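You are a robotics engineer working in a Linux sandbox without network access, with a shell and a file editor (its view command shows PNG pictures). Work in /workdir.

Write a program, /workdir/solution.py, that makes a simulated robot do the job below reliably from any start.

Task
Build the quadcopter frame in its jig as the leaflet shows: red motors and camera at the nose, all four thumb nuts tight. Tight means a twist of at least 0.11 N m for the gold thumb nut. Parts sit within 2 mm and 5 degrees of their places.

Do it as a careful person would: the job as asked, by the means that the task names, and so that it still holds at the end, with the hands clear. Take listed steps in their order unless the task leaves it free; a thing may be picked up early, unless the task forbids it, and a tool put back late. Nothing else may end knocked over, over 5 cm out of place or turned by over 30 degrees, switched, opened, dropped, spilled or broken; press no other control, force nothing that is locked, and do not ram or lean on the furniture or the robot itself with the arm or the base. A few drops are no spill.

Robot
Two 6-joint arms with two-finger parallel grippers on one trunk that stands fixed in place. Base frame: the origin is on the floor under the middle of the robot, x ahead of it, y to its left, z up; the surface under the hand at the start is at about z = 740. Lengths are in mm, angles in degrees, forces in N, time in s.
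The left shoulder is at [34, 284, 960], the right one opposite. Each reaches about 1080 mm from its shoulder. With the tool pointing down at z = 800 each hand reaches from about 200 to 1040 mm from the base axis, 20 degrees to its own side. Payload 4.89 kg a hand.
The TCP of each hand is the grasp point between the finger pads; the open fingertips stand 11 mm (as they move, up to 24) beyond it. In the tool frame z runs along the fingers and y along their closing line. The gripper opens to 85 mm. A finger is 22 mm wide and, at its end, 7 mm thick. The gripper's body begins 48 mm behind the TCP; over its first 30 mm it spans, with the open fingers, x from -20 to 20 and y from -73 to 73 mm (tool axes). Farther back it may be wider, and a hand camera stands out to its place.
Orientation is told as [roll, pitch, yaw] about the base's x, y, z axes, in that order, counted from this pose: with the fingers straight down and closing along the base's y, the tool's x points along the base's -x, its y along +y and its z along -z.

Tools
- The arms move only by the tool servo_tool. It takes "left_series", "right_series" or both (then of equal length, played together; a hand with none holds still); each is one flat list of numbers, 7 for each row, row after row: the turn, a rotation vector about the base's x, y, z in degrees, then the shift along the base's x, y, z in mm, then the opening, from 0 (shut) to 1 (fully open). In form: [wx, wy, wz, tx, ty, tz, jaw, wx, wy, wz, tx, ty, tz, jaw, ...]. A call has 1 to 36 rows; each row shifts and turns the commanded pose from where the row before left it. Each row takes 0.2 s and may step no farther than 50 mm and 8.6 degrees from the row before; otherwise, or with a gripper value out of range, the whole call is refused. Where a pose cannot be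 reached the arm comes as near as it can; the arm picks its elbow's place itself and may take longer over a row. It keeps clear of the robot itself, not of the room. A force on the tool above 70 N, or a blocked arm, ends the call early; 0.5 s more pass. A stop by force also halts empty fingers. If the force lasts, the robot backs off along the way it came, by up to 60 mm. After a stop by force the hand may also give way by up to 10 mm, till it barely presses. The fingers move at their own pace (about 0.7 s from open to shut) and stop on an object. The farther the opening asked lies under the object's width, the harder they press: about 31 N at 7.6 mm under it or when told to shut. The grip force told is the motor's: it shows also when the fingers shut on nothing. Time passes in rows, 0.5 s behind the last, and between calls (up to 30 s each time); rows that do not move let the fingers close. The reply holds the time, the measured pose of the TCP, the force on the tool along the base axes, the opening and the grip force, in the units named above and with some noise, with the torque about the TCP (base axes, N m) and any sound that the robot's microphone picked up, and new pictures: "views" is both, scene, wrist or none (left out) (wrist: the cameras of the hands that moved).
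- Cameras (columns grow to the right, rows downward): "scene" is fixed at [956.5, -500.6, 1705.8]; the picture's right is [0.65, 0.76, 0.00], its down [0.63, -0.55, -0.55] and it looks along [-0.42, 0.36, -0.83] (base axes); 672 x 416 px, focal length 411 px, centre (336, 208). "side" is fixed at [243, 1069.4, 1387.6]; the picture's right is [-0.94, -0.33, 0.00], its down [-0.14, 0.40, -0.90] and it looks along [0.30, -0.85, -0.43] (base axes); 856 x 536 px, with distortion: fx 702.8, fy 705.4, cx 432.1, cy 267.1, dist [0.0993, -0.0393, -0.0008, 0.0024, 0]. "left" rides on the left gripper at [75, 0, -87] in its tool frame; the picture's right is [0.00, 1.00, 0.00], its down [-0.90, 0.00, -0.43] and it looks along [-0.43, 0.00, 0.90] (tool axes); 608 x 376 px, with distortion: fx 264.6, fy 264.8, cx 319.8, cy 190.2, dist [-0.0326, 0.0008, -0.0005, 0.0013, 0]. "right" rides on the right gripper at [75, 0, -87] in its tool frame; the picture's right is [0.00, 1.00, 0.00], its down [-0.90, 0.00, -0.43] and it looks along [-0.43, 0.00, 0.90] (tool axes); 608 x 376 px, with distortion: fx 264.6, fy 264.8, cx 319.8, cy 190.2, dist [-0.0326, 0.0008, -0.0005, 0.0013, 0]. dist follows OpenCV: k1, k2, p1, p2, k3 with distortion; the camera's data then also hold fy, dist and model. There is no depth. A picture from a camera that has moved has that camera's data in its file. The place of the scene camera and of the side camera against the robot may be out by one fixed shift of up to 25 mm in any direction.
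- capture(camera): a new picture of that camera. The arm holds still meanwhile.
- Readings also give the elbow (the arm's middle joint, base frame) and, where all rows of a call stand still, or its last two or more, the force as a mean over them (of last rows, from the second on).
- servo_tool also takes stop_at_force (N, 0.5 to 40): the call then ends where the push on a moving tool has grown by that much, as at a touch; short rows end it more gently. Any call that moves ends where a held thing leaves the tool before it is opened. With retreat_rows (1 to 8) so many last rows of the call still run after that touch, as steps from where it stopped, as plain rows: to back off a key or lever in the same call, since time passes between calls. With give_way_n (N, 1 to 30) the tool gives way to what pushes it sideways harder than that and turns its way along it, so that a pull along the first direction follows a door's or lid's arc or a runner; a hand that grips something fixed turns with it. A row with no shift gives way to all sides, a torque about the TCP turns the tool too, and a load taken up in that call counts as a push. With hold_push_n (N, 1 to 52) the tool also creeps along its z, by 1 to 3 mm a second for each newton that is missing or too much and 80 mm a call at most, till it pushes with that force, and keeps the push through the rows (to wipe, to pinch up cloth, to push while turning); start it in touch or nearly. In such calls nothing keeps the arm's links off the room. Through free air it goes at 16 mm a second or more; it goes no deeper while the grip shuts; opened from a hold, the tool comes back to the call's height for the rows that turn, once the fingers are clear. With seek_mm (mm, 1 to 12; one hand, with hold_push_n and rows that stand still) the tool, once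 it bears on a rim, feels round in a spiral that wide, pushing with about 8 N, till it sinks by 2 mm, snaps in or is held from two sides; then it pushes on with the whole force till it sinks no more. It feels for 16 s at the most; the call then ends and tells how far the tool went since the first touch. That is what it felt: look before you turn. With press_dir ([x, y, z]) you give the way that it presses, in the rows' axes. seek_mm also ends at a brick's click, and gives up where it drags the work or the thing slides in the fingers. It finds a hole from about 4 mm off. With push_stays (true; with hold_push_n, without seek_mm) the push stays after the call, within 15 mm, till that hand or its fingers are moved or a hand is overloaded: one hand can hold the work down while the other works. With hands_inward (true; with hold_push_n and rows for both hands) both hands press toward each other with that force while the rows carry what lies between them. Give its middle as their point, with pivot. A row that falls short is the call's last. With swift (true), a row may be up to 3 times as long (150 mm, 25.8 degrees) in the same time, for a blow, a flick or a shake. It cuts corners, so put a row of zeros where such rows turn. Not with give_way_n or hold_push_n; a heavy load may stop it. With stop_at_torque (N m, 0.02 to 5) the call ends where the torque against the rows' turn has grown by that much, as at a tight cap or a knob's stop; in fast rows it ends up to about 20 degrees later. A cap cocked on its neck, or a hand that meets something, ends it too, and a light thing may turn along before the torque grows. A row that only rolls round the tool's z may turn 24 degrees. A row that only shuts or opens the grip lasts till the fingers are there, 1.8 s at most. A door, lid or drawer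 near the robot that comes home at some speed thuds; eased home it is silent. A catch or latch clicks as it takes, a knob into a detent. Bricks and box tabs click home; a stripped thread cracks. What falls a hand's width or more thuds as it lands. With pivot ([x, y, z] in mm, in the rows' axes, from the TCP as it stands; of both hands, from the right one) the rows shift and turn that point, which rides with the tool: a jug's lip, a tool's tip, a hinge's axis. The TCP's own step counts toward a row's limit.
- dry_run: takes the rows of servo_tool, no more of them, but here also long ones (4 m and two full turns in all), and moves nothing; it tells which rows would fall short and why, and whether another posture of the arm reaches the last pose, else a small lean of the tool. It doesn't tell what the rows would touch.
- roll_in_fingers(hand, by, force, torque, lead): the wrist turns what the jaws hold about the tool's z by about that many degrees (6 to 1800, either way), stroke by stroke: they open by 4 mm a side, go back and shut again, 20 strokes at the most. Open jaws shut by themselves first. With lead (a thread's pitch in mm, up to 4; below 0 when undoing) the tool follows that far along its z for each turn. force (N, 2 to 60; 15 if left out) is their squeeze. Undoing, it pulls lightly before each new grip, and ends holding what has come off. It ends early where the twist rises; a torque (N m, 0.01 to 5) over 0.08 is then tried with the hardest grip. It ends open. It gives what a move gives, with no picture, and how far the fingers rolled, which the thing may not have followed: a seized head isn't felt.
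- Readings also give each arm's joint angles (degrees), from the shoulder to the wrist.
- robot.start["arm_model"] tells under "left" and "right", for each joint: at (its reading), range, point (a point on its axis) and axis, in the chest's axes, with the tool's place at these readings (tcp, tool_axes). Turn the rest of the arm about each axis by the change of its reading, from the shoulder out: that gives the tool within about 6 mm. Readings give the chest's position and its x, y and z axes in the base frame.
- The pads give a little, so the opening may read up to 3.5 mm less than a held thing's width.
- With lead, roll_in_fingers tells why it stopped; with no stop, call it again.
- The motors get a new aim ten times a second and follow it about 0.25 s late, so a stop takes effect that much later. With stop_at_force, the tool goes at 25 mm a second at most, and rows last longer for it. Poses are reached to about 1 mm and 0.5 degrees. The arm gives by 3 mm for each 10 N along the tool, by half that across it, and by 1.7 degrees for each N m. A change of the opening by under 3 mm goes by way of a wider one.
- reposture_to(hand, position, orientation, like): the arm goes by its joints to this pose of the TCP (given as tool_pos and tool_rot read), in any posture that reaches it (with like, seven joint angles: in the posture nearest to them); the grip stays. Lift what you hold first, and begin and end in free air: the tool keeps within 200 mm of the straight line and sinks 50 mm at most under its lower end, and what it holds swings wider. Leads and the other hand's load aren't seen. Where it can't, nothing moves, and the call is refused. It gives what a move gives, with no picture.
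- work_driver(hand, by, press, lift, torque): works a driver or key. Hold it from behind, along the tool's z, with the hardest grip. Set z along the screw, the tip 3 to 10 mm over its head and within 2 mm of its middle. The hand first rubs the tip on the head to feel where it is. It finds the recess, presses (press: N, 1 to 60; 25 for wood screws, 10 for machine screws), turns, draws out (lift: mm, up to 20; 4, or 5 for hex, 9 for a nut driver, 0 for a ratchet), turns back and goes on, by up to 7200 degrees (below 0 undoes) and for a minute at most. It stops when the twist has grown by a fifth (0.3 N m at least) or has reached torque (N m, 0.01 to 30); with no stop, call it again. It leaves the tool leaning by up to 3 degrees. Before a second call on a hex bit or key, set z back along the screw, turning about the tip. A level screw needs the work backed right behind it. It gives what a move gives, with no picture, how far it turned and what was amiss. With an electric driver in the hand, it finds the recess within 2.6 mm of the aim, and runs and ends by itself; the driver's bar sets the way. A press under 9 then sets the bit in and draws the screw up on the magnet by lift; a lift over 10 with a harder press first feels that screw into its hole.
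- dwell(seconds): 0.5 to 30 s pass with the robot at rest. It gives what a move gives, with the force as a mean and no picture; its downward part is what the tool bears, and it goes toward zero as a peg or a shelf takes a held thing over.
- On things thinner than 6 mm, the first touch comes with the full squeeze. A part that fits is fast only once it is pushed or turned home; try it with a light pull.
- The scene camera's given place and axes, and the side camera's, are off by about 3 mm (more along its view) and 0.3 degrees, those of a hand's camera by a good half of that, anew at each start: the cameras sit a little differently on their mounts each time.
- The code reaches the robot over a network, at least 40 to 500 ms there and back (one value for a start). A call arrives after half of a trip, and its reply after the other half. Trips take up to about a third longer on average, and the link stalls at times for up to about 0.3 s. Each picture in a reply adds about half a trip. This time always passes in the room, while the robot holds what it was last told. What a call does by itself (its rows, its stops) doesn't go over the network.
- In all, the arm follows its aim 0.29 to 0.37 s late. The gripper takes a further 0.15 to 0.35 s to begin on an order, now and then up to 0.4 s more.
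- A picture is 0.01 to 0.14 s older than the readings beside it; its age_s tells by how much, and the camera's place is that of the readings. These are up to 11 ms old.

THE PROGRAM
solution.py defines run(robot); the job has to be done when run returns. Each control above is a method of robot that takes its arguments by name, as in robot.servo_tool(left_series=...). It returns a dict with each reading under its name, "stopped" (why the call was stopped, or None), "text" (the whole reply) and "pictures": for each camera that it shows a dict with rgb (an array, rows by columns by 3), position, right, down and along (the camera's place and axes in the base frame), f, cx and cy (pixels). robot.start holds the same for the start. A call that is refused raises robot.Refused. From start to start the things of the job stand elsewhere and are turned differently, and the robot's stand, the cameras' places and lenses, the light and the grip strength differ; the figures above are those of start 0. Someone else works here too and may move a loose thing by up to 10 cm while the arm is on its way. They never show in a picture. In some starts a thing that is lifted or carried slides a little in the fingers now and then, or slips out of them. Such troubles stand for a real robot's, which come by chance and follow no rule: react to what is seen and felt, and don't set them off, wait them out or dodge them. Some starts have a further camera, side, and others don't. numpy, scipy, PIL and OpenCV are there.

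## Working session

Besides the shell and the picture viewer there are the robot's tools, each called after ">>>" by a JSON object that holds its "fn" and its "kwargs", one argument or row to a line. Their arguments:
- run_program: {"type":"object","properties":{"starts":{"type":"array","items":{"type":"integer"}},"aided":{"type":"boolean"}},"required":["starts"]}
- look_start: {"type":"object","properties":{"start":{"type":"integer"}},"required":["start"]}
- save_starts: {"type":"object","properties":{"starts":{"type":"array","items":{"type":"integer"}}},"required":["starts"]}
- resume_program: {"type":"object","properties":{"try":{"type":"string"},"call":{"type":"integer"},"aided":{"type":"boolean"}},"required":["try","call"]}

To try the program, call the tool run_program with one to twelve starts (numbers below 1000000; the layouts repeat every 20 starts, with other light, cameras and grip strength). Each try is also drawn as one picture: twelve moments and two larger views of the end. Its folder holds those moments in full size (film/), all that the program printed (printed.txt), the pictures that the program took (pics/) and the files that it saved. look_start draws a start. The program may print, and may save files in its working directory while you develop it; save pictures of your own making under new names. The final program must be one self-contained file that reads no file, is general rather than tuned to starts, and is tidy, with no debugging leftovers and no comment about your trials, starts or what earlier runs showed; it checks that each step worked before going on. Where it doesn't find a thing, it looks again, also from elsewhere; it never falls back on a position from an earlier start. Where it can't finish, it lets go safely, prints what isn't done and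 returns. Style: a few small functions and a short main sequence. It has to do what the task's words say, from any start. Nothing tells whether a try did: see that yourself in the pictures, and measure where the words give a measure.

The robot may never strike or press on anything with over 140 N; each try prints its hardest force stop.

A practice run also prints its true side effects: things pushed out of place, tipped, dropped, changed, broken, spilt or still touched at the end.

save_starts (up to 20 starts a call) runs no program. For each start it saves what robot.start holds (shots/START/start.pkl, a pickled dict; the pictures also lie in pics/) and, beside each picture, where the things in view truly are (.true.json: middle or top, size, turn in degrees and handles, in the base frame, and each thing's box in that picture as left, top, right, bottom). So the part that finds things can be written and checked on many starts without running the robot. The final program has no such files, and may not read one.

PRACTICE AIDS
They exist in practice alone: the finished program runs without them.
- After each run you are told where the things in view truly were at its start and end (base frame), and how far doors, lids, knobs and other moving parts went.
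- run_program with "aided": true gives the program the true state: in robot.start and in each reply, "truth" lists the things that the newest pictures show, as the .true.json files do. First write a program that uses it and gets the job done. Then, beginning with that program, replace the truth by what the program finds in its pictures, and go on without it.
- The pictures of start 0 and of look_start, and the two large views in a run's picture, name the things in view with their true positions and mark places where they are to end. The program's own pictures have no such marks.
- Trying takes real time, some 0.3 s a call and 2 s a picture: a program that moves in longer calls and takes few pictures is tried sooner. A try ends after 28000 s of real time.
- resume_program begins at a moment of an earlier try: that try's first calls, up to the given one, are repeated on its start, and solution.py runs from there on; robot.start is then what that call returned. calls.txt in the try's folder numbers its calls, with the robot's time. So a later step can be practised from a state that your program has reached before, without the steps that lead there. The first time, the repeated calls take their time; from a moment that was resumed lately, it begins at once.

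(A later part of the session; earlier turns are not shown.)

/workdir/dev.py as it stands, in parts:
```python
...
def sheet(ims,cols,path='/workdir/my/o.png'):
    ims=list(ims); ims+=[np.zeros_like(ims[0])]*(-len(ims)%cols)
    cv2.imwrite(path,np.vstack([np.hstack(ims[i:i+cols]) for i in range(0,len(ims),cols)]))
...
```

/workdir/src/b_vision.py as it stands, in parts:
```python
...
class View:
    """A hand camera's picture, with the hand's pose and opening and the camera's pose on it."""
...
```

>>> {"fn": "run_program", "kwargs": {
  "starts": [0,1,2,3],
  "aided": true
}}

```text
start 0: the program ran to its end; ended at 75 s after 41 calls; force stops 0; side effects: none; picture: runs/007_start0/film.png
truly, at the start (base frame, mm): red motor arm middle [569.0, 144.0, 760.0], turned -2.0 degrees; red motor arm middle [532.0, -301.0, 760.0], turned 0.0 degrees; blue motor arm middle [613.0, -240.0, 760.0], turned 6.0 degrees; blue motor arm middle [507.0, 217.0, 760.0], turned -3.0 degrees; flight stack plate middle [612.0, 338.0, 751.0], turned 62.0 degrees; green camera mount middle [800.0, 232.0, 753.0], turned -68.0 degrees; orange tail mount middle [589.0, -558.0, 753.0], turned -50.0 degrees; top deck middle [489.0, -404.0, 756.0], turned -128.0 degrees; gold thumb nut middle [833.0, 315.0, 746.0], turned -117.0 degrees; gold thumb nut middle [652.0, 217.0, 746.0], turned -56.0 degrees; gold thumb nut middle [666.0, -454.0, 746.0], turned 130.0 degrees; gold thumb nut middle [657.0, -547.0, 746.0], turned 166.0 degrees; plate rest middle [489.0, -404.0, 747.0], turned -128.0 degrees; bottom plate middle [578.0, -60.0, 783.0], turned -90.0 degrees
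truly, at the end (base frame, mm): red motor arm middle [569.0, 144.0, 760.0], turned -2.0 degrees; red motor arm middle [532.0, -301.0, 760.0], turned 0.0 degrees; blue motor arm middle [613.0, -240.0, 760.0], turned 6.0 degrees; blue motor arm middle [507.0, 217.0, 760.0], turned -3.0 degrees; flight stack plate middle [612.0, 338.0, 751.0], turned 62.0 degrees; green camera mount middle [800.0, 232.0, 753.0], turned -68.0 degrees; orange tail mount middle [589.0, -558.0, 753.0], turned -50.0 degrees; top deck middle [489.0, -404.0, 756.0], turned -128.0 degrees; gold thumb nut middle [833.0, 315.0, 746.0], turned -117.0 degrees; gold thumb nut middle [652.0, 217.0, 746.0], turned -56.0 degrees; gold thumb nut middle [666.0, -454.0, 746.0], turned 130.0 degrees; gold thumb nut middle [657.0, -547.0, 746.0], turned 166.0 degrees; bottom plate middle [578.0, -60.0, 783.0], turned -90.0 degrees; leaflet middle [918.0, -128.0, 873.0], turned -102.0 degrees

start 1: the program ran to its end; ended at 95 s after 41 calls; force stops 0; side effects: none; picture: runs/007_start1/film.png
truly, at the start (base frame, mm): red motor arm middle [676.0, 121.0, 760.0], turned -8.0 degrees; red motor arm middle [743.0, -360.0, 760.0], turned -2.0 degrees; blue motor arm middle [698.0, -259.0, 760.0], turned -7.0 degrees; blue motor arm middle [582.0, 306.0, 760.0], turned -79.0 degrees; flight stack plate middle [695.0, 406.0, 751.0], turned -96.0 degrees; green camera mount middle [665.0, 191.0, 753.0], turned -166.0 degrees; orange tail mount middle [547.0, -513.0, 753.0], turned -65.0 degrees; top deck middle [711.0, -433.0, 756.0], turned -92.0 degrees; gold thumb nut middle [834.0, 342.0, 746.0], turned 114.0 degrees; gold thumb nut middle [733.0, 256.0, 746.0], turned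 -127.0 degrees; gold thumb nut middle [906.0, -218.0, 746.0], turned 126.0 degrees; gold thumb nut middle [854.0, -327.0, 746.0], turned 134.0 degrees; bottom plate middle [678.0, -60.0, 783.0], turned -90.0 degrees; plate rest middle [711.0, -433.0, 747.0], turned -92.0 degrees; leaflet middle [1008.0, 58.0, 873.0], turned -82.0 degrees
truly, at the end (base frame, mm): red motor arm middle [676.0, 121.0, 760.0], turned -8.0 degrees; red motor arm middle [743.0, -360.0, 760.0], turned -2.0 degrees; blue motor arm middle [698.0, -259.0, 760.0], turned -7.0 degrees; blue motor arm middle [582.0, 306.0, 760.0], turned -79.0 degrees; flight stack plate middle [695.0, 406.0, 751.0], turned -96.0 degrees; green camera mount middle [665.0, 191.0, 753.0], turned -166.0 degrees; orange tail mount middle [547.0, -513.0, 753.0], turned -65.0 degrees; top deck middle [711.0, -433.0, 756.0], turned -92.0 degrees; gold thumb nut middle [834.0, 342.0, 746.0], turned 114.0 degrees; gold thumb nut middle [733.0, 256.0, 746.0], turned -127.0 degrees; gold thumb nut middle [906.0, -218.0, 746.0], turned 126.0 degrees; gold thumb nut middle [854.0, -327.0, 746.0], turned 134.0 degrees; bottom plate middle [678.0, -60.0, 783.0], turned -90.0 degrees; leaflet middle [1008.0, 58.0, 873.0], turned -82.0 degrees

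start 2: the program ran to its end; ended at 84 s after 41 calls; force stops 0; side effects: none; picture: runs/007_start2/film.png
truly, at the start (base frame, mm): red motor arm middle [500.0, 466.0, 760.0], turned 117.0 degrees; red motor arm middle [551.0, -215.0, 760.0], turned 172.0 degrees; blue motor arm middle [540.0, -137.0, 760.0], turned 176.0 degrees; blue motor arm middle [554.0, 306.0, 760.0], turned 93.0 degrees; flight stack plate middle [797.0, 474.0, 751.0], turned 176.0 degrees; green camera mount middle [817.0, 311.0, 753.0], turned -62.0 degrees; orange tail mount middle [716.0, -170.0, 753.0], turned 58.0 degrees; top deck middle [592.0, -298.0, 756.0], turned -105.0 degrees; gold thumb nut middle [618.0, 363.0, 746.0], turned 157.0 degrees; gold thumb nut middle [701.0, 387.0, 746.0], turned 140.0 degrees; gold thumb nut middle [740.0, -247.0, 746.0], turned 174.0 degrees; gold thumb nut middle [622.0, -400.0, 746.0], turned 125.0 degrees; bottom plate middle [628.0, 40.0, 783.0], turned -90.0 degrees; leaflet middle [916.0, 0.0, 873.0], turned -97.0 degrees; plate rest middle [592.0, -298.0, 747.0], turned -105.0 degrees
truly, at the end (base frame, mm): red motor arm middle [500.0, 466.0, 760.0], turned 117.0 degrees; red motor arm middle [551.0, -215.0, 760.0], turned 172.0 degrees; blue motor arm middle [540.0, -137.0, 760.0], turned 176.0 degrees; blue motor arm middle [554.0, 306.0, 760.0], turned 93.0 degrees; flight stack plate middle [797.0, 474.0, 751.0], turned 176.0 degrees; green camera mount middle [817.0, 311.0, 753.0], turned -62.0 degrees; orange tail mount middle [716.0, -170.0, 753.0], turned 58.0 degrees; top deck middle [592.0, -298.0, 756.0], turned -105.0 degrees; gold thumb nut middle [618.0, 363.0, 746.0], turned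 157.0 degrees; gold thumb nut middle [701.0, 387.0, 746.0], turned 140.0 degrees; gold thumb nut middle [740.0, -247.0, 746.0], turned 174.0 degrees; gold thumb nut middle [622.0, -400.0, 746.0], turned 125.0 degrees; bottom plate middle [628.0, 40.0, 783.0], turned -90.0 degrees; leaflet middle [916.0, 0.0, 873.0], turned -97.0 degrees

start 3: the program ran to its end; ended at 86 s after 41 calls; force stops 0; side effects: none; picture: runs/007_start3/film.png
truly, at the start (base frame, mm): red motor arm middle [684.0, 237.0, 760.0], turned -22.0 degrees; red motor arm middle [920.0, -120.0, 760.0], turned -89.0 degrees; blue motor arm middle [773.0, -209.0, 760.0], turned 160.0 degrees; blue motor arm middle [964.0, 403.0, 760.0], turned 107.0 degrees; flight stack plate middle [691.0, 437.0, 751.0], turned -79.0 degrees; green camera mount middle [971.0, 231.0, 753.0], turned 152.0 degrees; orange tail mount middle [717.0, -342.0, 753.0], turned 128.0 degrees; top deck middle [627.0, -243.0, 756.0], turned -118.0 degrees; gold thumb nut middle [814.0, 209.0, 746.0], turned 51.0 degrees; gold thumb nut middle [912.0, 212.0, 746.0], turned -10.0 degrees; gold thumb nut middle [842.0, -420.0, 746.0], turned -13.0 degrees; gold thumb nut middle [909.0, -280.0, 746.0], turned 135.0 degrees; plate rest middle [627.0, -243.0, 747.0], turned -118.0 degrees; bottom plate middle [728.0, -10.0, 783.0], turned -90.0 degrees
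truly, at the end (base frame, mm): red motor arm middle [684.0, 237.0, 760.0], turned -22.0 degrees; red motor arm middle [920.0, -120.0, 760.0], turned -89.0 degrees; blue motor arm middle [773.0, -209.0, 760.0], turned 160.0 degrees; blue motor arm middle [964.0, 403.0, 760.0], turned 107.0 degrees; flight stack plate middle [691.0, 437.0, 751.0], turned -79.0 degrees; green camera mount middle [971.0, 231.0, 753.0], turned 152.0 degrees; orange tail mount middle [717.0, -342.0, 753.0], turned 128.0 degrees; top deck middle [627.0, -243.0, 756.0], turned -118.0 degrees; gold thumb nut middle [814.0, 209.0, 746.0], turned 51.0 degrees; gold thumb nut middle [912.0, 212.0, 746.0], turned -10.0 degrees; gold thumb nut middle [842.0, -420.0, 746.0], turned -13.0 degrees; gold thumb nut middle [909.0, -280.0, 746.0], turned 135.0 degrees; bottom plate middle [728.0, -10.0, 783.0], turned -90.0 degrees; plate rest middle [627.0, -243.0, 747.0], turned -118.0 degrees; leaflet middle [1062.0, -74.0, 873.0], turned -88.0 degrees
```

```bash
cd /workdir && cat >> dev.py <<'EOF'
def load(run):
    out=[]
    for d in pickle.load(open(f'/workdir/runs/{run}/views.pkl','rb')):
        d['rgb']=cv2.imdecode(d['png'],1); v=View(d,d['hand'],d['eye'],d['opening']); v.name,v.truth,v.call=d['name'],d['truth'],d['call']; out.append(v)
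    return out
def raw(v,label=''):
    im=np.ascontiguousarray(v.rgb[::-1,::-1,::-1]); cv2.putText(im,label,(3,14),0,.5,(0,0,0),3); cv2.putText(im,label,(3,14),0,.5,(0,255,255),1); return im
EOF
python - <<'EOF'
from dev import *
ims=[]
for s in range(4):
    V=load(f'007_start{s}')
    ims+=[raw(V[i],f'{s}:{i}') for i in (0,3,12)]
sheet(ims,3)
print([t for t in V[12].truth if 'leaf' in t['name']])
EOF
```

```text
[{'name': 'leaflet', 'centre': [1062.0, -74.0, 873.0], 'size': [420.0, 193.0, 265.0], 'yaw': -88.0, 'tilt': 0, 'foot_top_z': [740.0, 1005.0]}]
```

View /workdir/my/o.png

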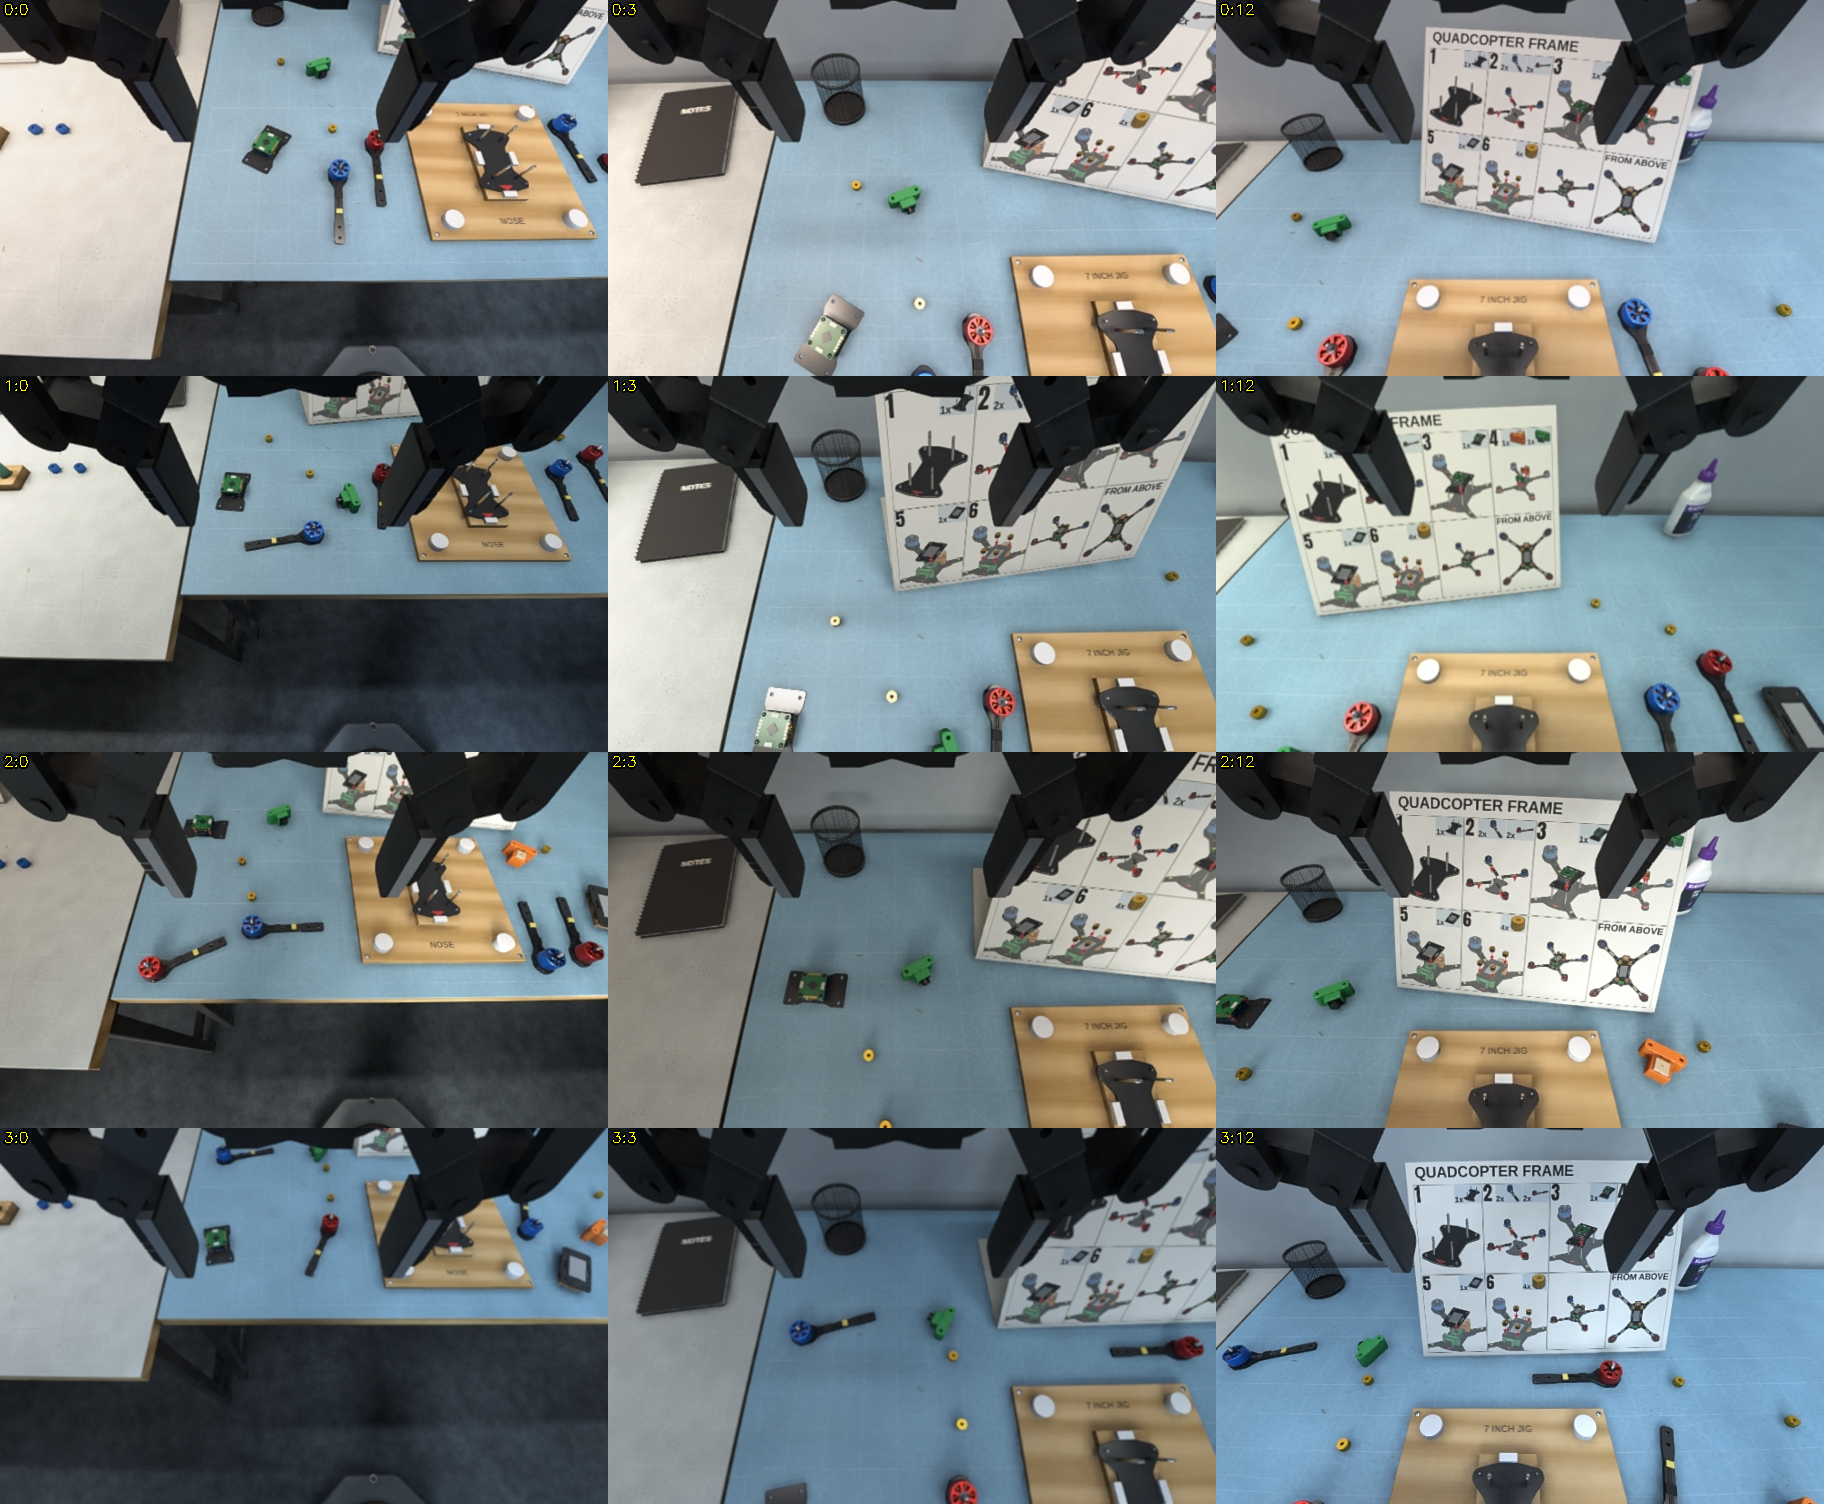

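>>> {"fn": "run_program", "kwargs": {
  "starts": [4,5,6,7,8,9,10,11,12,13,17,19],
  "aided": true
}}

```text
start 4: the program ran to its end; ended at 85 s after 41 calls; force stops 0; side effects: none; picture: runs/008_start4/film.png
truly, at the start (base frame, mm): red motor arm middle [677.0, 97.0, 760.0], turned -171.0 degrees; red motor arm middle [635.0, -594.0, 760.0], turned 149.0 degrees; blue motor arm middle [682.0, -356.0, 760.0], turned 128.0 degrees; blue motor arm middle [709.0, 175.0, 760.0], turned 2.0 degrees; flight stack plate middle [663.0, 278.0, 751.0], turned -144.0 degrees; green camera mount middle [975.0, 240.0, 753.0], turned 97.0 degrees; orange tail mount middle [845.0, -410.0, 753.0], turned -10.0 degrees; top deck middle [645.0, -483.0, 756.0], turned -91.0 degrees; gold thumb nut middle [775.0, 349.0, 746.0], turned 125.0 degrees; gold thumb nut middle [826.0, 103.0, 746.0], turned 104.0 degrees; gold thumb nut middle [770.0, -394.0, 746.0], turned -83.0 degrees; gold thumb nut middle [995.0, -486.0, 746.0], turned 174.0 degrees; bottom plate middle [728.0, -110.0, 783.0], turned -90.0 degrees
truly, at the end (base frame, mm): red motor arm middle [677.0, 97.0, 760.0], turned -171.0 degrees; red motor arm middle [635.0, -594.0, 760.0], turned 149.0 degrees; blue motor arm middle [682.0, -356.0, 760.0], turned 128.0 degrees; blue motor arm middle [709.0, 175.0, 760.0], turned 2.0 degrees; flight stack plate middle [663.0, 278.0, 751.0], turned -144.0 degrees; green camera mount middle [975.0, 240.0, 753.0], turned 97.0 degrees; orange tail mount middle [845.0, -410.0, 753.0], turned -10.0 degrees; top deck middle [645.0, -483.0, 756.0], turned -91.0 degrees; gold thumb nut middle [775.0, 349.0, 746.0], turned 125.0 degrees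; gold thumb nut middle [826.0, 103.0, 746.0], turned 104.0 degrees; gold thumb nut middle [770.0, -394.0, 746.0], turned -83.0 degrees; gold thumb nut middle [995.0, -486.0, 746.0], turned 174.0 degrees; bottom plate middle [728.0, -110.0, 783.0], turned -90.0 degrees; leaflet middle [1019.0, -149.0, 873.0], turned -95.0 degrees

start 5: the program ran to its end; ended at 73 s after 41 calls; force stops 0; side effects: none; picture: runs/008_start5/film.png
truly, at the start (base frame, mm): red motor arm middle [587.0, 230.0, 760.0], turned 8.0 degrees; red motor arm middle [787.0, -245.0, 760.0], turned -89.0 degrees; blue motor arm middle [613.0, -251.0, 760.0], turned 35.0 degrees; blue motor arm middle [804.0, 212.0, 760.0], turned 34.0 degrees; flight stack plate middle [630.0, 348.0, 751.0], turned 117.0 degrees; green camera mount middle [956.0, 278.0, 753.0], turned 100.0 degrees; orange tail mount middle [732.0, -378.0, 753.0], turned -79.0 degrees; top deck middle [579.0, -402.0, 756.0], turned -87.0 degrees; gold thumb nut middle [783.0, 456.0, 746.0], turned -166.0 degrees; gold thumb nut middle [884.0, 318.0, 746.0], turned -106.0 degrees; gold thumb nut middle [845.0, -426.0, 746.0], turned -169.0 degrees; gold thumb nut middle [868.0, -361.0, 746.0], turned 125.0 degrees; bottom plate middle [678.0, -10.0, 783.0], turned -90.0 degrees; plate rest middle [579.0, -402.0, 747.0], turned -87.0 degrees
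truly, at the end (base frame, mm): red motor arm middle [587.0, 230.0, 760.0], turned 8.0 degrees; red motor arm middle [787.0, -245.0, 760.0], turned -89.0 degrees; blue motor arm middle [613.0, -251.0, 760.0], turned 35.0 degrees; blue motor arm middle [804.0, 212.0, 760.0], turned 34.0 degrees; flight stack plate middle [630.0, 348.0, 751.0], turned 117.0 degrees; green camera mount middle [956.0, 278.0, 753.0], turned 100.0 degrees; orange tail mount middle [732.0, -378.0, 753.0], turned -79.0 degrees; top deck middle [579.0, -402.0, 756.0], turned -87.0 degrees; gold thumb nut middle [783.0, 456.0, 746.0], turned -166.0 degrees; gold thumb nut middle [884.0, 318.0, 746.0], turned -106.0 degrees; gold thumb nut middle [845.0, -426.0, 746.0], turned -169.0 degrees; gold thumb nut middle [868.0, -361.0, 746.0], turned 125.0 degrees; bottom plate middle [678.0, -10.0, 783.0], turned -90.0 degrees; leaflet middle [1022.0, -19.0, 873.0], turned -83.0 degrees

start 6: the program ran to its end; ended at 70 s after 41 calls; force stops 0; side effects: none; picture: runs/008_start6/film.png
truly, at the start (base frame, mm): red motor arm middle [655.0, 133.0, 760.0], turned 5.0 degrees; red motor arm middle [505.0, -343.0, 760.0], turned -31.0 degrees; blue motor arm middle [746.0, -318.0, 760.0], turned -94.0 degrees; blue motor arm middle [456.0, 132.0, 760.0], turned -94.0 degrees; flight stack plate middle [655.0, 227.0, 751.0], turned -144.0 degrees; green camera mount middle [676.0, 49.0, 753.0], turned 43.0 degrees; orange tail mount middle [622.0, -288.0, 753.0], turned -110.0 degrees; top deck middle [467.0, -473.0, 756.0], turned -97.0 degrees; gold thumb nut middle [657.0, 316.0, 746.0], turned -8.0 degrees; gold thumb nut middle [733.0, 287.0, 746.0], turned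 112.0 degrees; gold thumb nut middle [563.0, -499.0, 746.0], turned 140.0 degrees; gold thumb nut middle [641.0, -579.0, 746.0], turned 138.0 degrees; bottom plate middle [578.0, -110.0, 783.0], turned -90.0 degrees; leaflet middle [911.0, -37.0, 873.0], turned -88.0 degrees
truly, at the end (base frame, mm): red motor arm middle [655.0, 133.0, 760.0], turned 5.0 degrees; red motor arm middle [505.0, -343.0, 760.0], turned -31.0 degrees; blue motor arm middle [746.0, -318.0, 760.0], turned -94.0 degrees; blue motor arm middle [456.0, 132.0, 760.0], turned -94.0 degrees; flight stack plate middle [655.0, 227.0, 751.0], turned -144.0 degrees; green camera mount middle [676.0, 49.0, 753.0], turned 43.0 degrees; orange tail mount middle [622.0, -288.0, 753.0], turned -110.0 degrees; top deck middle [467.0, -473.0, 756.0], turned -97.0 degrees; gold thumb nut middle [657.0, 316.0, 746.0], turned -8.0 degrees; gold thumb nut middle [733.0, 287.0, 746.0], turned 112.0 degrees; gold thumb nut middle [563.0, -499.0, 746.0], turned 140.0 degrees; gold thumb nut middle [641.0, -579.0, 746.0], turned 138.0 degrees; bottom plate middle [578.0, -110.0, 783.0], turned -90.0 degrees; leaflet middle [911.0, -37.0, 873.0], turned -88.0 degrees

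start 7: the program ran to its end; ended at 85 s after 41 calls; force stops 0; side effects: none; picture: runs/008_start7/film.png
truly, at the start (base frame, mm): red motor arm middle [570.0, 53.0, 760.0], turned -4.0 degrees; red motor arm middle [558.0, -421.0, 760.0], turned -9.0 degrees; blue motor arm middle [581.0, -320.0, 760.0], turned -3.0 degrees; blue motor arm middle [502.0, 153.0, 760.0], turned -18.0 degrees; flight stack plate middle [809.0, 208.0, 751.0], turned 65.0 degrees; green camera mount middle [700.0, 120.0, 753.0], turned 85.0 degrees; orange tail mount middle [753.0, -502.0, 753.0], turned -170.0 degrees; top deck middle [531.0, -537.0, 756.0], turned -104.0 degrees; gold thumb nut middle [611.0, 273.0, 746.0], turned 103.0 degrees; gold thumb nut middle [616.0, 113.0, 746.0], turned 168.0 degrees; gold thumb nut middle [747.0, -374.0, 746.0], turned -124.0 degrees; gold thumb nut middle [628.0, -526.0, 746.0], turned -92.0 degrees; bottom plate middle [578.0, -160.0, 783.0], turned -90.0 degrees; plate rest middle [531.0, -537.0, 747.0], turned -104.0 degrees
truly, at the end (base frame, mm): red motor arm middle [570.0, 53.0, 760.0], turned -4.0 degrees; red motor arm middle [558.0, -421.0, 760.0], turned -9.0 degrees; blue motor arm middle [581.0, -320.0, 760.0], turned -3.0 degrees; blue motor arm middle [502.0, 153.0, 760.0], turned -18.0 degrees; flight stack plate middle [809.0, 208.0, 751.0], turned 65.0 degrees; green camera mount middle [700.0, 120.0, 753.0], turned 85.0 degrees; orange tail mount middle [753.0, -502.0, 753.0], turned -170.0 degrees; top deck middle [531.0, -537.0, 756.0], turned -104.0 degrees; gold thumb nut middle [611.0, 273.0, 746.0], turned 103.0 degrees; gold thumb nut middle [616.0, 113.0, 746.0],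 turned 168.0 degrees; gold thumb nut middle [747.0, -374.0, 746.0], turned -124.0 degrees; gold thumb nut middle [628.0, -526.0, 746.0], turned -92.0 degrees; bottom plate middle [578.0, -160.0, 783.0], turned -90.0 degrees; leaflet middle [908.0, -82.0, 873.0], turned -92.0 degrees

start 8: the program ran to its end; ended at 74 s after 41 calls; force stops 0; side effects: none; picture: runs/008_start8/film.png
truly, at the start (base frame, mm): red motor arm middle [709.0, 93.0, 760.0], turned -162.0 degrees; red motor arm middle [652.0, -392.0, 760.0], turned 10.0 degrees; blue motor arm middle [687.0, -304.0, 760.0], turned -15.0 degrees; blue motor arm middle [641.0, 198.0, 760.0], turned -21.0 degrees; flight stack plate middle [625.0, 308.0, 751.0], turned 105.0 degrees; green camera mount middle [739.0, 308.0, 753.0], turned 162.0 degrees; orange tail mount middle [1030.0, -378.0, 753.0], turned -64.0 degrees; top deck middle [758.0, -496.0, 756.0], turned -109.0 degrees; gold thumb nut middle [774.0, 225.0, 746.0], turned 36.0 degrees; gold thumb nut middle [892.0, 115.0, 746.0], turned -106.0 degrees; gold thumb nut middle [970.0, -392.0, 746.0], turned 7.0 degrees; gold thumb nut middle [796.0, -423.0, 746.0], turned 79.0 degrees; bottom plate middle [728.0, -110.0, 783.0], turned -90.0 degrees; plate rest middle [758.0, -496.0, 747.0], turned -109.0 degrees
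truly, at the end (base frame, mm): red motor arm middle [709.0, 93.0, 760.0], turned -162.0 degrees; red motor arm middle [652.0, -392.0, 760.0], turned 10.0 degrees; blue motor arm middle [687.0, -304.0, 760.0], turned -15.0 degrees; blue motor arm middle [641.0, 198.0, 760.0], turned -21.0 degrees; flight stack plate middle [625.0, 308.0, 751.0], turned 105.0 degrees; green camera mount middle [739.0, 308.0, 753.0], turned 162.0 degrees; orange tail mount middle [1030.0, -378.0, 753.0], turned -64.0 degrees; top deck middle [758.0, -496.0, 756.0], turned -109.0 degrees; gold thumb nut middle [774.0, 225.0, 746.0], turned 36.0 degrees; gold thumb nut middle [892.0, 115.0, 746.0], turned -106.0 degrees; gold thumb nut middle [970.0, -392.0, 746.0], turned 7.0 degrees; gold thumb nut middle [796.0, -423.0, 746.0], turned 79.0 degrees; bottom plate middle [728.0, -110.0, 783.0], turned -90.0 degrees; leaflet middle [1043.0, -97.0, 873.0], turned -86.0 degrees

start 9: the program ran to its end; ended at 77 s after 41 calls; force stops 0; side effects: none; picture: runs/008_start9/film.png
truly, at the start (base frame, mm): red motor arm middle [660.0, 40.0, 760.0], turned -12.0 degrees; red motor arm middle [736.0, -437.0, 760.0], turned 2.0 degrees; blue motor arm middle [751.0, -361.0, 760.0], turned 12.0 degrees; blue motor arm middle [780.0, 111.0, 760.0], turned 99.0 degrees; flight stack plate middle [839.0, 288.0, 751.0], turned -24.0 degrees; green camera mount middle [707.0, 272.0, 753.0], turned -52.0 degrees; orange tail mount middle [967.0, -546.0, 753.0], turned -36.0 degrees; top deck middle [715.0, -527.0, 756.0], turned -58.0 degrees; gold thumb nut middle [838.0, 198.0, 746.0], turned -12.0 degrees; gold thumb nut middle [857.0, 111.0, 746.0], turned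 -162.0 degrees; gold thumb nut middle [944.0, -357.0, 746.0], turned 118.0 degrees; gold thumb nut middle [864.0, -528.0, 746.0], turned -74.0 degrees; bottom plate middle [728.0, -160.0, 783.0], turned -90.0 degrees; plate rest middle [715.0, -527.0, 747.0], turned -58.0 degrees
truly, at the end (base frame, mm): red motor arm middle [660.0, 40.0, 760.0], turned -12.0 degrees; red motor arm middle [736.0, -437.0, 760.0], turned 2.0 degrees; blue motor arm middle [751.0, -361.0, 760.0], turned 12.0 degrees; blue motor arm middle [780.0, 111.0, 760.0], turned 99.0 degrees; flight stack plate middle [839.0, 288.0, 751.0], turned -24.0 degrees; green camera mount middle [707.0, 272.0, 753.0], turned -52.0 degrees; orange tail mount middle [967.0, -546.0, 753.0], turned -36.0 degrees; top deck middle [715.0, -527.0, 756.0], turned -58.0 degrees; gold thumb nut middle [838.0, 198.0, 746.0], turned -12.0 degrees; gold thumb nut middle [857.0, 111.0, 746.0], turned -162.0 degrees; gold thumb nut middle [944.0, -357.0, 746.0], turned 118.0 degrees; gold thumb nut middle [864.0, -528.0, 746.0], turned -74.0 degrees; bottom plate middle [728.0, -160.0, 783.0], turned -90.0 degrees; leaflet middle [1037.0, -91.0, 873.0], turned -96.0 degrees

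start 10: the program ran to its end; ended at 91 s after 41 calls; force stops 0; side effects: none; picture: runs/008_start10/film.png
truly, at the start (base frame, mm): red motor arm middle [425.0, 68.0, 760.0], turned -1.0 degrees; red motor arm middle [703.0, -271.0, 760.0], turned -82.0 degrees; blue motor arm middle [533.0, -374.0, 760.0], turned -14.0 degrees; blue motor arm middle [428.0, 201.0, 760.0], turned 94.0 degrees; flight stack plate middle [645.0, 210.0, 751.0], turned 7.0 degrees; green camera mount middle [565.0, 26.0, 753.0], turned 114.0 degrees; orange tail mount middle [739.0, -411.0, 753.0], turned -46.0 degrees; top deck middle [555.0, -470.0, 756.0], turned -119.0 degrees; gold thumb nut middle [496.0, 266.0, 746.0], turned 141.0 degrees; gold thumb nut middle [725.0, 147.0, 746.0], turned -15.0 degrees; gold thumb nut middle [604.0, -569.0, 746.0], turned 68.0 degrees; gold thumb nut middle [672.0, -591.0, 746.0], turned 111.0 degrees; plate rest middle [555.0, -470.0, 747.0], turned -119.0 degrees; bottom plate middle [528.0, -160.0, 783.0], turned -90.0 degrees; leaflet middle [880.0, -137.0, 873.0], turned -101.0 degrees; glue bottle middle [963.0, -560.0, 827.0], turned -70.0 degrees
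truly, at the end (base frame, mm): red motor arm middle [425.0, 68.0, 760.0], turned -1.0 degrees; red motor arm middle [703.0, -271.0, 760.0], turned -82.0 degrees; blue motor arm middle [533.0, -374.0, 760.0], turned -14.0 degrees; blue motor arm middle [428.0, 201.0, 760.0], turned 94.0 degrees; flight stack plate middle [645.0, 210.0, 751.0], turned 7.0 degrees; green camera mount middle [565.0, 26.0, 753.0], turned 114.0 degrees; orange tail mount middle [739.0, -411.0, 753.0], turned -46.0 degrees; top deck middle [555.0, -470.0, 756.0], turned -119.0 degrees; gold thumb nut middle [496.0, 266.0, 746.0], turned 141.0 degrees; gold thumb nut middle [725.0, 147.0, 746.0], turned -15.0 degrees; gold thumb nut middle [604.0, -569.0, 746.0], turned 68.0 degrees; gold thumb nut middle [672.0, -591.0, 746.0], turned 111.0 degrees; bottom plate middle [528.0, -160.0, 783.0], turned -90.0 degrees; leaflet middle [880.0, -137.0, 873.0], turned -101.0 degrees; teal cell middle [578.0, 768.0, 780.0], turned -90.0 degrees; plate rest middle [555.0, -470.0, 747.0], turned -119.0 degrees

start 11: the program ran to its end; ended at 77 s after 41 calls; force stops 0; side effects: none; picture: runs/008_start11/film.png
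truly, at the start (base frame, mm): red motor arm middle [588.0, 180.0, 760.0], turned -148.0 degrees; red motor arm middle [652.0, -295.0, 760.0], turned -5.0 degrees; blue motor arm middle [640.0, -209.0, 760.0], turned 1.0 degrees; blue motor arm middle [606.0, 286.0, 760.0], turned 6.0 degrees; flight stack plate middle [585.0, 385.0, 751.0], turned -143.0 degrees; green camera mount middle [744.0, 360.0, 753.0], turned -128.0 degrees; orange tail mount middle [826.0, -206.0, 753.0], turned -117.0 degrees; top deck middle [715.0, -398.0, 756.0], turned -73.0 degrees; gold thumb nut middle [859.0, 440.0, 746.0], turned 89.0 degrees; gold thumb nut middle [817.0, 165.0, 746.0], turned 100.0 degrees; gold thumb nut middle [766.0, -312.0, 746.0], turned -68.0 degrees; gold thumb nut middle [639.0, -489.0, 746.0], turned 132.0 degrees; bottom plate middle [678.0, -10.0, 783.0], turned -90.0 degrees; plate rest middle [715.0, -398.0, 747.0], turned -73.0 degrees
truly, at the end (base frame, mm): red motor arm middle [588.0, 180.0, 760.0], turned -148.0 degrees; red motor arm middle [652.0, -295.0, 760.0], turned -5.0 degrees; blue motor arm middle [640.0, -209.0, 760.0], turned 1.0 degrees; blue motor arm middle [606.0, 286.0, 760.0], turned 6.0 degrees; flight stack plate middle [585.0, 385.0, 751.0], turned -143.0 degrees; green camera mount middle [744.0, 360.0, 753.0], turned -128.0 degrees; orange tail mount middle [826.0, -206.0, 753.0], turned -117.0 degrees; top deck middle [715.0, -398.0, 756.0], turned -73.0 degrees; gold thumb nut middle [859.0, 440.0, 746.0], turned 89.0 degrees; gold thumb nut middle [817.0, 165.0, 746.0], turned 100.0 degrees; gold thumb nut middle [766.0, -312.0, 746.0], turned -68.0 degrees; gold thumb nut middle [639.0, -489.0, 746.0],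 turned 132.0 degrees; bottom plate middle [678.0, -10.0, 783.0], turned -90.0 degrees; leaflet middle [1029.0, 33.0, 873.0], turned -86.0 degrees

start 12: the program ran to its end; ended at 79 s after 41 calls; force stops 0; side effects: none; picture: runs/008_start12/film.png
truly, at the start (base frame, mm): red motor arm middle [595.0, 73.0, 760.0], turned -115.0 degrees; red motor arm middle [519.0, -447.0, 760.0], turned 168.0 degrees; blue motor arm middle [537.0, -355.0, 760.0], turned 2.0 degrees; blue motor arm middle [550.0, 217.0, 760.0], turned 38.0 degrees; flight stack plate middle [466.0, 73.0, 751.0], turned -165.0 degrees; green camera mount middle [826.0, 36.0, 753.0], turned -155.0 degrees; orange tail mount middle [731.0, -344.0, 753.0], turned -67.0 degrees; top deck middle [536.0, -535.0, 756.0], turned -96.0 degrees; gold thumb nut middle [752.0, 33.0, 746.0], turned 55.0 degrees; gold thumb nut middle [686.0, 194.0, 746.0], turned -143.0 degrees; gold thumb nut middle [682.0, -540.0, 746.0], turned -106.0 degrees; gold thumb nut middle [665.0, -434.0, 746.0], turned 128.0 degrees; bottom plate middle [578.0, -160.0, 783.0], turned -90.0 degrees; plate rest middle [536.0, -535.0, 747.0], turned -96.0 degrees; leaflet middle [916.0, -227.0, 873.0], turned -85.0 degrees
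truly, at the end (base frame, mm): red motor arm middle [595.0, 73.0, 760.0], turned -115.0 degrees; red motor arm middle [519.0, -447.0, 760.0], turned 168.0 degrees; blue motor arm middle [537.0, -355.0, 760.0], turned 2.0 degrees; blue motor arm middle [550.0, 217.0, 760.0], turned 38.0 degrees; flight stack plate middle [466.0, 73.0, 751.0], turned -165.0 degrees; green camera mount middle [826.0, 36.0, 753.0], turned -155.0 degrees; orange tail mount middle [731.0, -344.0, 753.0], turned -67.0 degrees; top deck middle [536.0, -535.0, 756.0], turned -96.0 degrees; gold thumb nut middle [752.0, 33.0, 746.0], turned 55.0 degrees; gold thumb nut middle [686.0, 194.0, 746.0], turned -143.0 degrees; gold thumb nut middle [682.0, -540.0, 746.0], turned -106.0 degrees; gold thumb nut middle [665.0, -434.0, 746.0], turned 128.0 degrees; bottom plate middle [578.0, -160.0, 783.0], turned -90.0 degrees; leaflet middle [916.0, -227.0, 873.0], turned -85.0 degrees

start 13: the program ran to its end; ended at 74 s after 41 calls; force stops 0; side effects: none; picture: runs/008_start13/film.png
truly, at the start (base frame, mm): red motor arm middle [838.0, 356.0, 760.0], turned -14.0 degrees; red motor arm middle [880.0, -77.0, 760.0], turned -100.0 degrees; blue motor arm middle [573.0, -330.0, 760.0], turned -94.0 degrees; blue motor arm middle [648.0, 325.0, 760.0], turned 169.0 degrees; flight stack plate middle [984.0, 363.0, 751.0], turned -120.0 degrees; green camera mount middle [654.0, 510.0, 753.0], turned -124.0 degrees; orange tail mount middle [805.0, -356.0, 753.0], turned 150.0 degrees; top deck middle [744.0, -255.0, 756.0], turned -86.0 degrees; gold thumb nut middle [690.0, 420.0, 746.0], turned -104.0 degrees; gold thumb nut middle [760.0, 249.0, 746.0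], turned 136.0 degrees; gold thumb nut middle [896.0, -248.0, 746.0], turned 30.0 degrees; gold thumb nut middle [932.0, -261.0, 746.0], turned 126.0 degrees; bottom plate middle [728.0, 40.0, 783.0], turned -90.0 degrees; plate rest middle [744.0, -255.0, 747.0], turned -86.0 degrees
truly, at the end (base frame, mm): red motor arm middle [838.0, 356.0, 760.0], turned -14.0 degrees; red motor arm middle [880.0, -77.0, 760.0], turned -100.0 degrees; blue motor arm middle [573.0, -330.0, 760.0], turned -94.0 degrees; blue motor arm middle [648.0, 325.0, 760.0], turned 169.0 degrees; flight stack plate middle [984.0, 363.0, 751.0], turned -120.0 degrees; green camera mount middle [654.0, 510.0, 753.0], turned -124.0 degrees; orange tail mount middle [805.0, -356.0, 753.0], turned 150.0 degrees; top deck middle [744.0, -255.0, 756.0], turned -86.0 degrees; gold thumb nut middle [690.0, 420.0, 746.0], turned -104.0 degrees; gold thumb nut middle [760.0, 249.0, 746.0], turned 136.0 degrees; gold thumb nut middle [896.0, -248.0, 746.0], turned 30.0 degrees; gold thumb nut middle [932.0, -261.0, 746.0], turned 126.0 degrees; bottom plate middle [728.0, 40.0, 783.0], turned -90.0 degrees; leaflet middle [1058.0, 74.0, 873.0], turned -88.0 degrees; plate rest middle [744.0, -255.0, 747.0], turned -86.0 degrees

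start 17: the program ran to its end; ended at 72 s after 41 calls; force stops 0; side effects: none; picture: runs/008_start17/film.png
truly, at the start (base frame, mm): red motor arm middle [758.0, 186.0, 760.0], turned 8.0 degrees; red motor arm middle [587.0, -408.0, 760.0], turned 62.0 degrees; blue motor arm middle [625.0, -266.0, 760.0], turned 26.0 degrees; blue motor arm middle [604.0, 233.0, 760.0], turned -53.0 degrees; flight stack plate middle [887.0, 377.0, 751.0], turned -10.0 degrees; green camera mount middle [623.0, 366.0, 753.0], turned 38.0 degrees; orange tail mount middle [849.0, -386.0, 753.0], turned 106.0 degrees; top deck middle [698.0, -422.0, 756.0], turned -90.0 degrees; gold thumb nut middle [694.0, 383.0, 746.0], turned 24.0 degrees; gold thumb nut middle [891.0, 235.0, 746.0], turned 149.0 degrees; gold thumb nut middle [768.0, -275.0, 746.0], turned 156.0 degrees; gold thumb nut middle [849.0, -309.0, 746.0], turned 36.0 degrees; bottom plate middle [728.0, -60.0, 783.0], turned -90.0 degrees; plate rest middle [698.0, -422.0, 747.0], turned -90.0 degrees
truly, at the end (base frame, mm): red motor arm middle [758.0, 186.0, 760.0], turned 8.0 degrees; red motor arm middle [587.0, -408.0, 760.0], turned 62.0 degrees; blue motor arm middle [625.0, -266.0, 760.0], turned 26.0 degrees; blue motor arm middle [604.0, 233.0, 760.0], turned -53.0 degrees; flight stack plate middle [887.0, 377.0, 751.0], turned -10.0 degrees; green camera mount middle [623.0, 366.0, 753.0], turned 38.0 degrees; orange tail mount middle [849.0, -386.0, 753.0], turned 106.0 degrees; top deck middle [698.0, -422.0, 756.0], turned -90.0 degrees; gold thumb nut middle [694.0, 383.0, 746.0], turned 24.0 degrees; gold thumb nut middle [891.0, 235.0, 746.0], turned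 149.0 degrees; gold thumb nut middle [768.0, -275.0, 746.0], turned 156.0 degrees; gold thumb nut middle [849.0, -309.0, 746.0], turned 36.0 degrees; bottom plate middle [728.0, -60.0, 783.0], turned -90.0 degrees; leaflet middle [1056.0, 8.0, 873.0], turned -102.0 degrees

start 19: the program ran to its end; ended at 73 s after 41 calls; force stops 0; side effects: none; picture: runs/008_start19/film.png
truly, at the start (base frame, mm): red motor arm middle [608.0, 189.0, 760.0], turned -166.0 degrees; red motor arm middle [621.0, -291.0, 760.0], turned -6.0 degrees; blue motor arm middle [622.0, -212.0, 760.0], turned 1.0 degrees; blue motor arm middle [653.0, 265.0, 760.0], turned 0.0 degrees; flight stack plate middle [578.0, 352.0, 751.0], turned 166.0 degrees; green camera mount middle [863.0, 372.0, 753.0], turned 2.0 degrees; orange tail mount middle [778.0, -465.0, 753.0], turned -129.0 degrees; top deck middle [574.0, -386.0, 756.0], turned -109.0 degrees; gold thumb nut middle [969.0, 205.0, 746.0], turned -112.0 degrees; gold thumb nut middle [840.0, 305.0, 746.0], turned -58.0 degrees; gold thumb nut middle [752.0, -229.0, 746.0], turned -2.0 degrees; gold thumb nut middle [704.0, -434.0, 746.0], turned 93.0 degrees; plate rest middle [574.0, -386.0, 747.0], turned -109.0 degrees; bottom plate middle [678.0, -10.0, 783.0], turned -90.0 degrees
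truly, at the end (base frame, mm): red motor arm middle [608.0, 189.0, 760.0], turned -166.0 degrees; red motor arm middle [621.0, -291.0, 760.0], turned -6.0 degrees; blue motor arm middle [622.0, -212.0, 760.0], turned 1.0 degrees; blue motor arm middle [653.0, 265.0, 760.0], turned 0.0 degrees; flight stack plate middle [578.0, 352.0, 751.0], turned 166.0 degrees; green camera mount middle [863.0, 372.0, 753.0], turned 2.0 degrees; orange tail mount middle [778.0, -465.0, 753.0], turned -129.0 degrees; top deck middle [574.0, -386.0, 756.0], turned -109.0 degrees; gold thumb nut middle [969.0, 205.0, 746.0], turned -112.0 degrees; gold thumb nut middle [840.0, 305.0, 746.0], turned -58.0 degrees; gold thumb nut middle [752.0, -229.0, 746.0], turned -2.0 degrees; gold thumb nut middle [704.0, -434.0, 746.0], turned 93.0 degrees; bottom plate middle [678.0, -10.0, 783.0], turned -90.0 degrees; leaflet middle [998.0, -118.0, 873.0], turned -96.0 degrees
```

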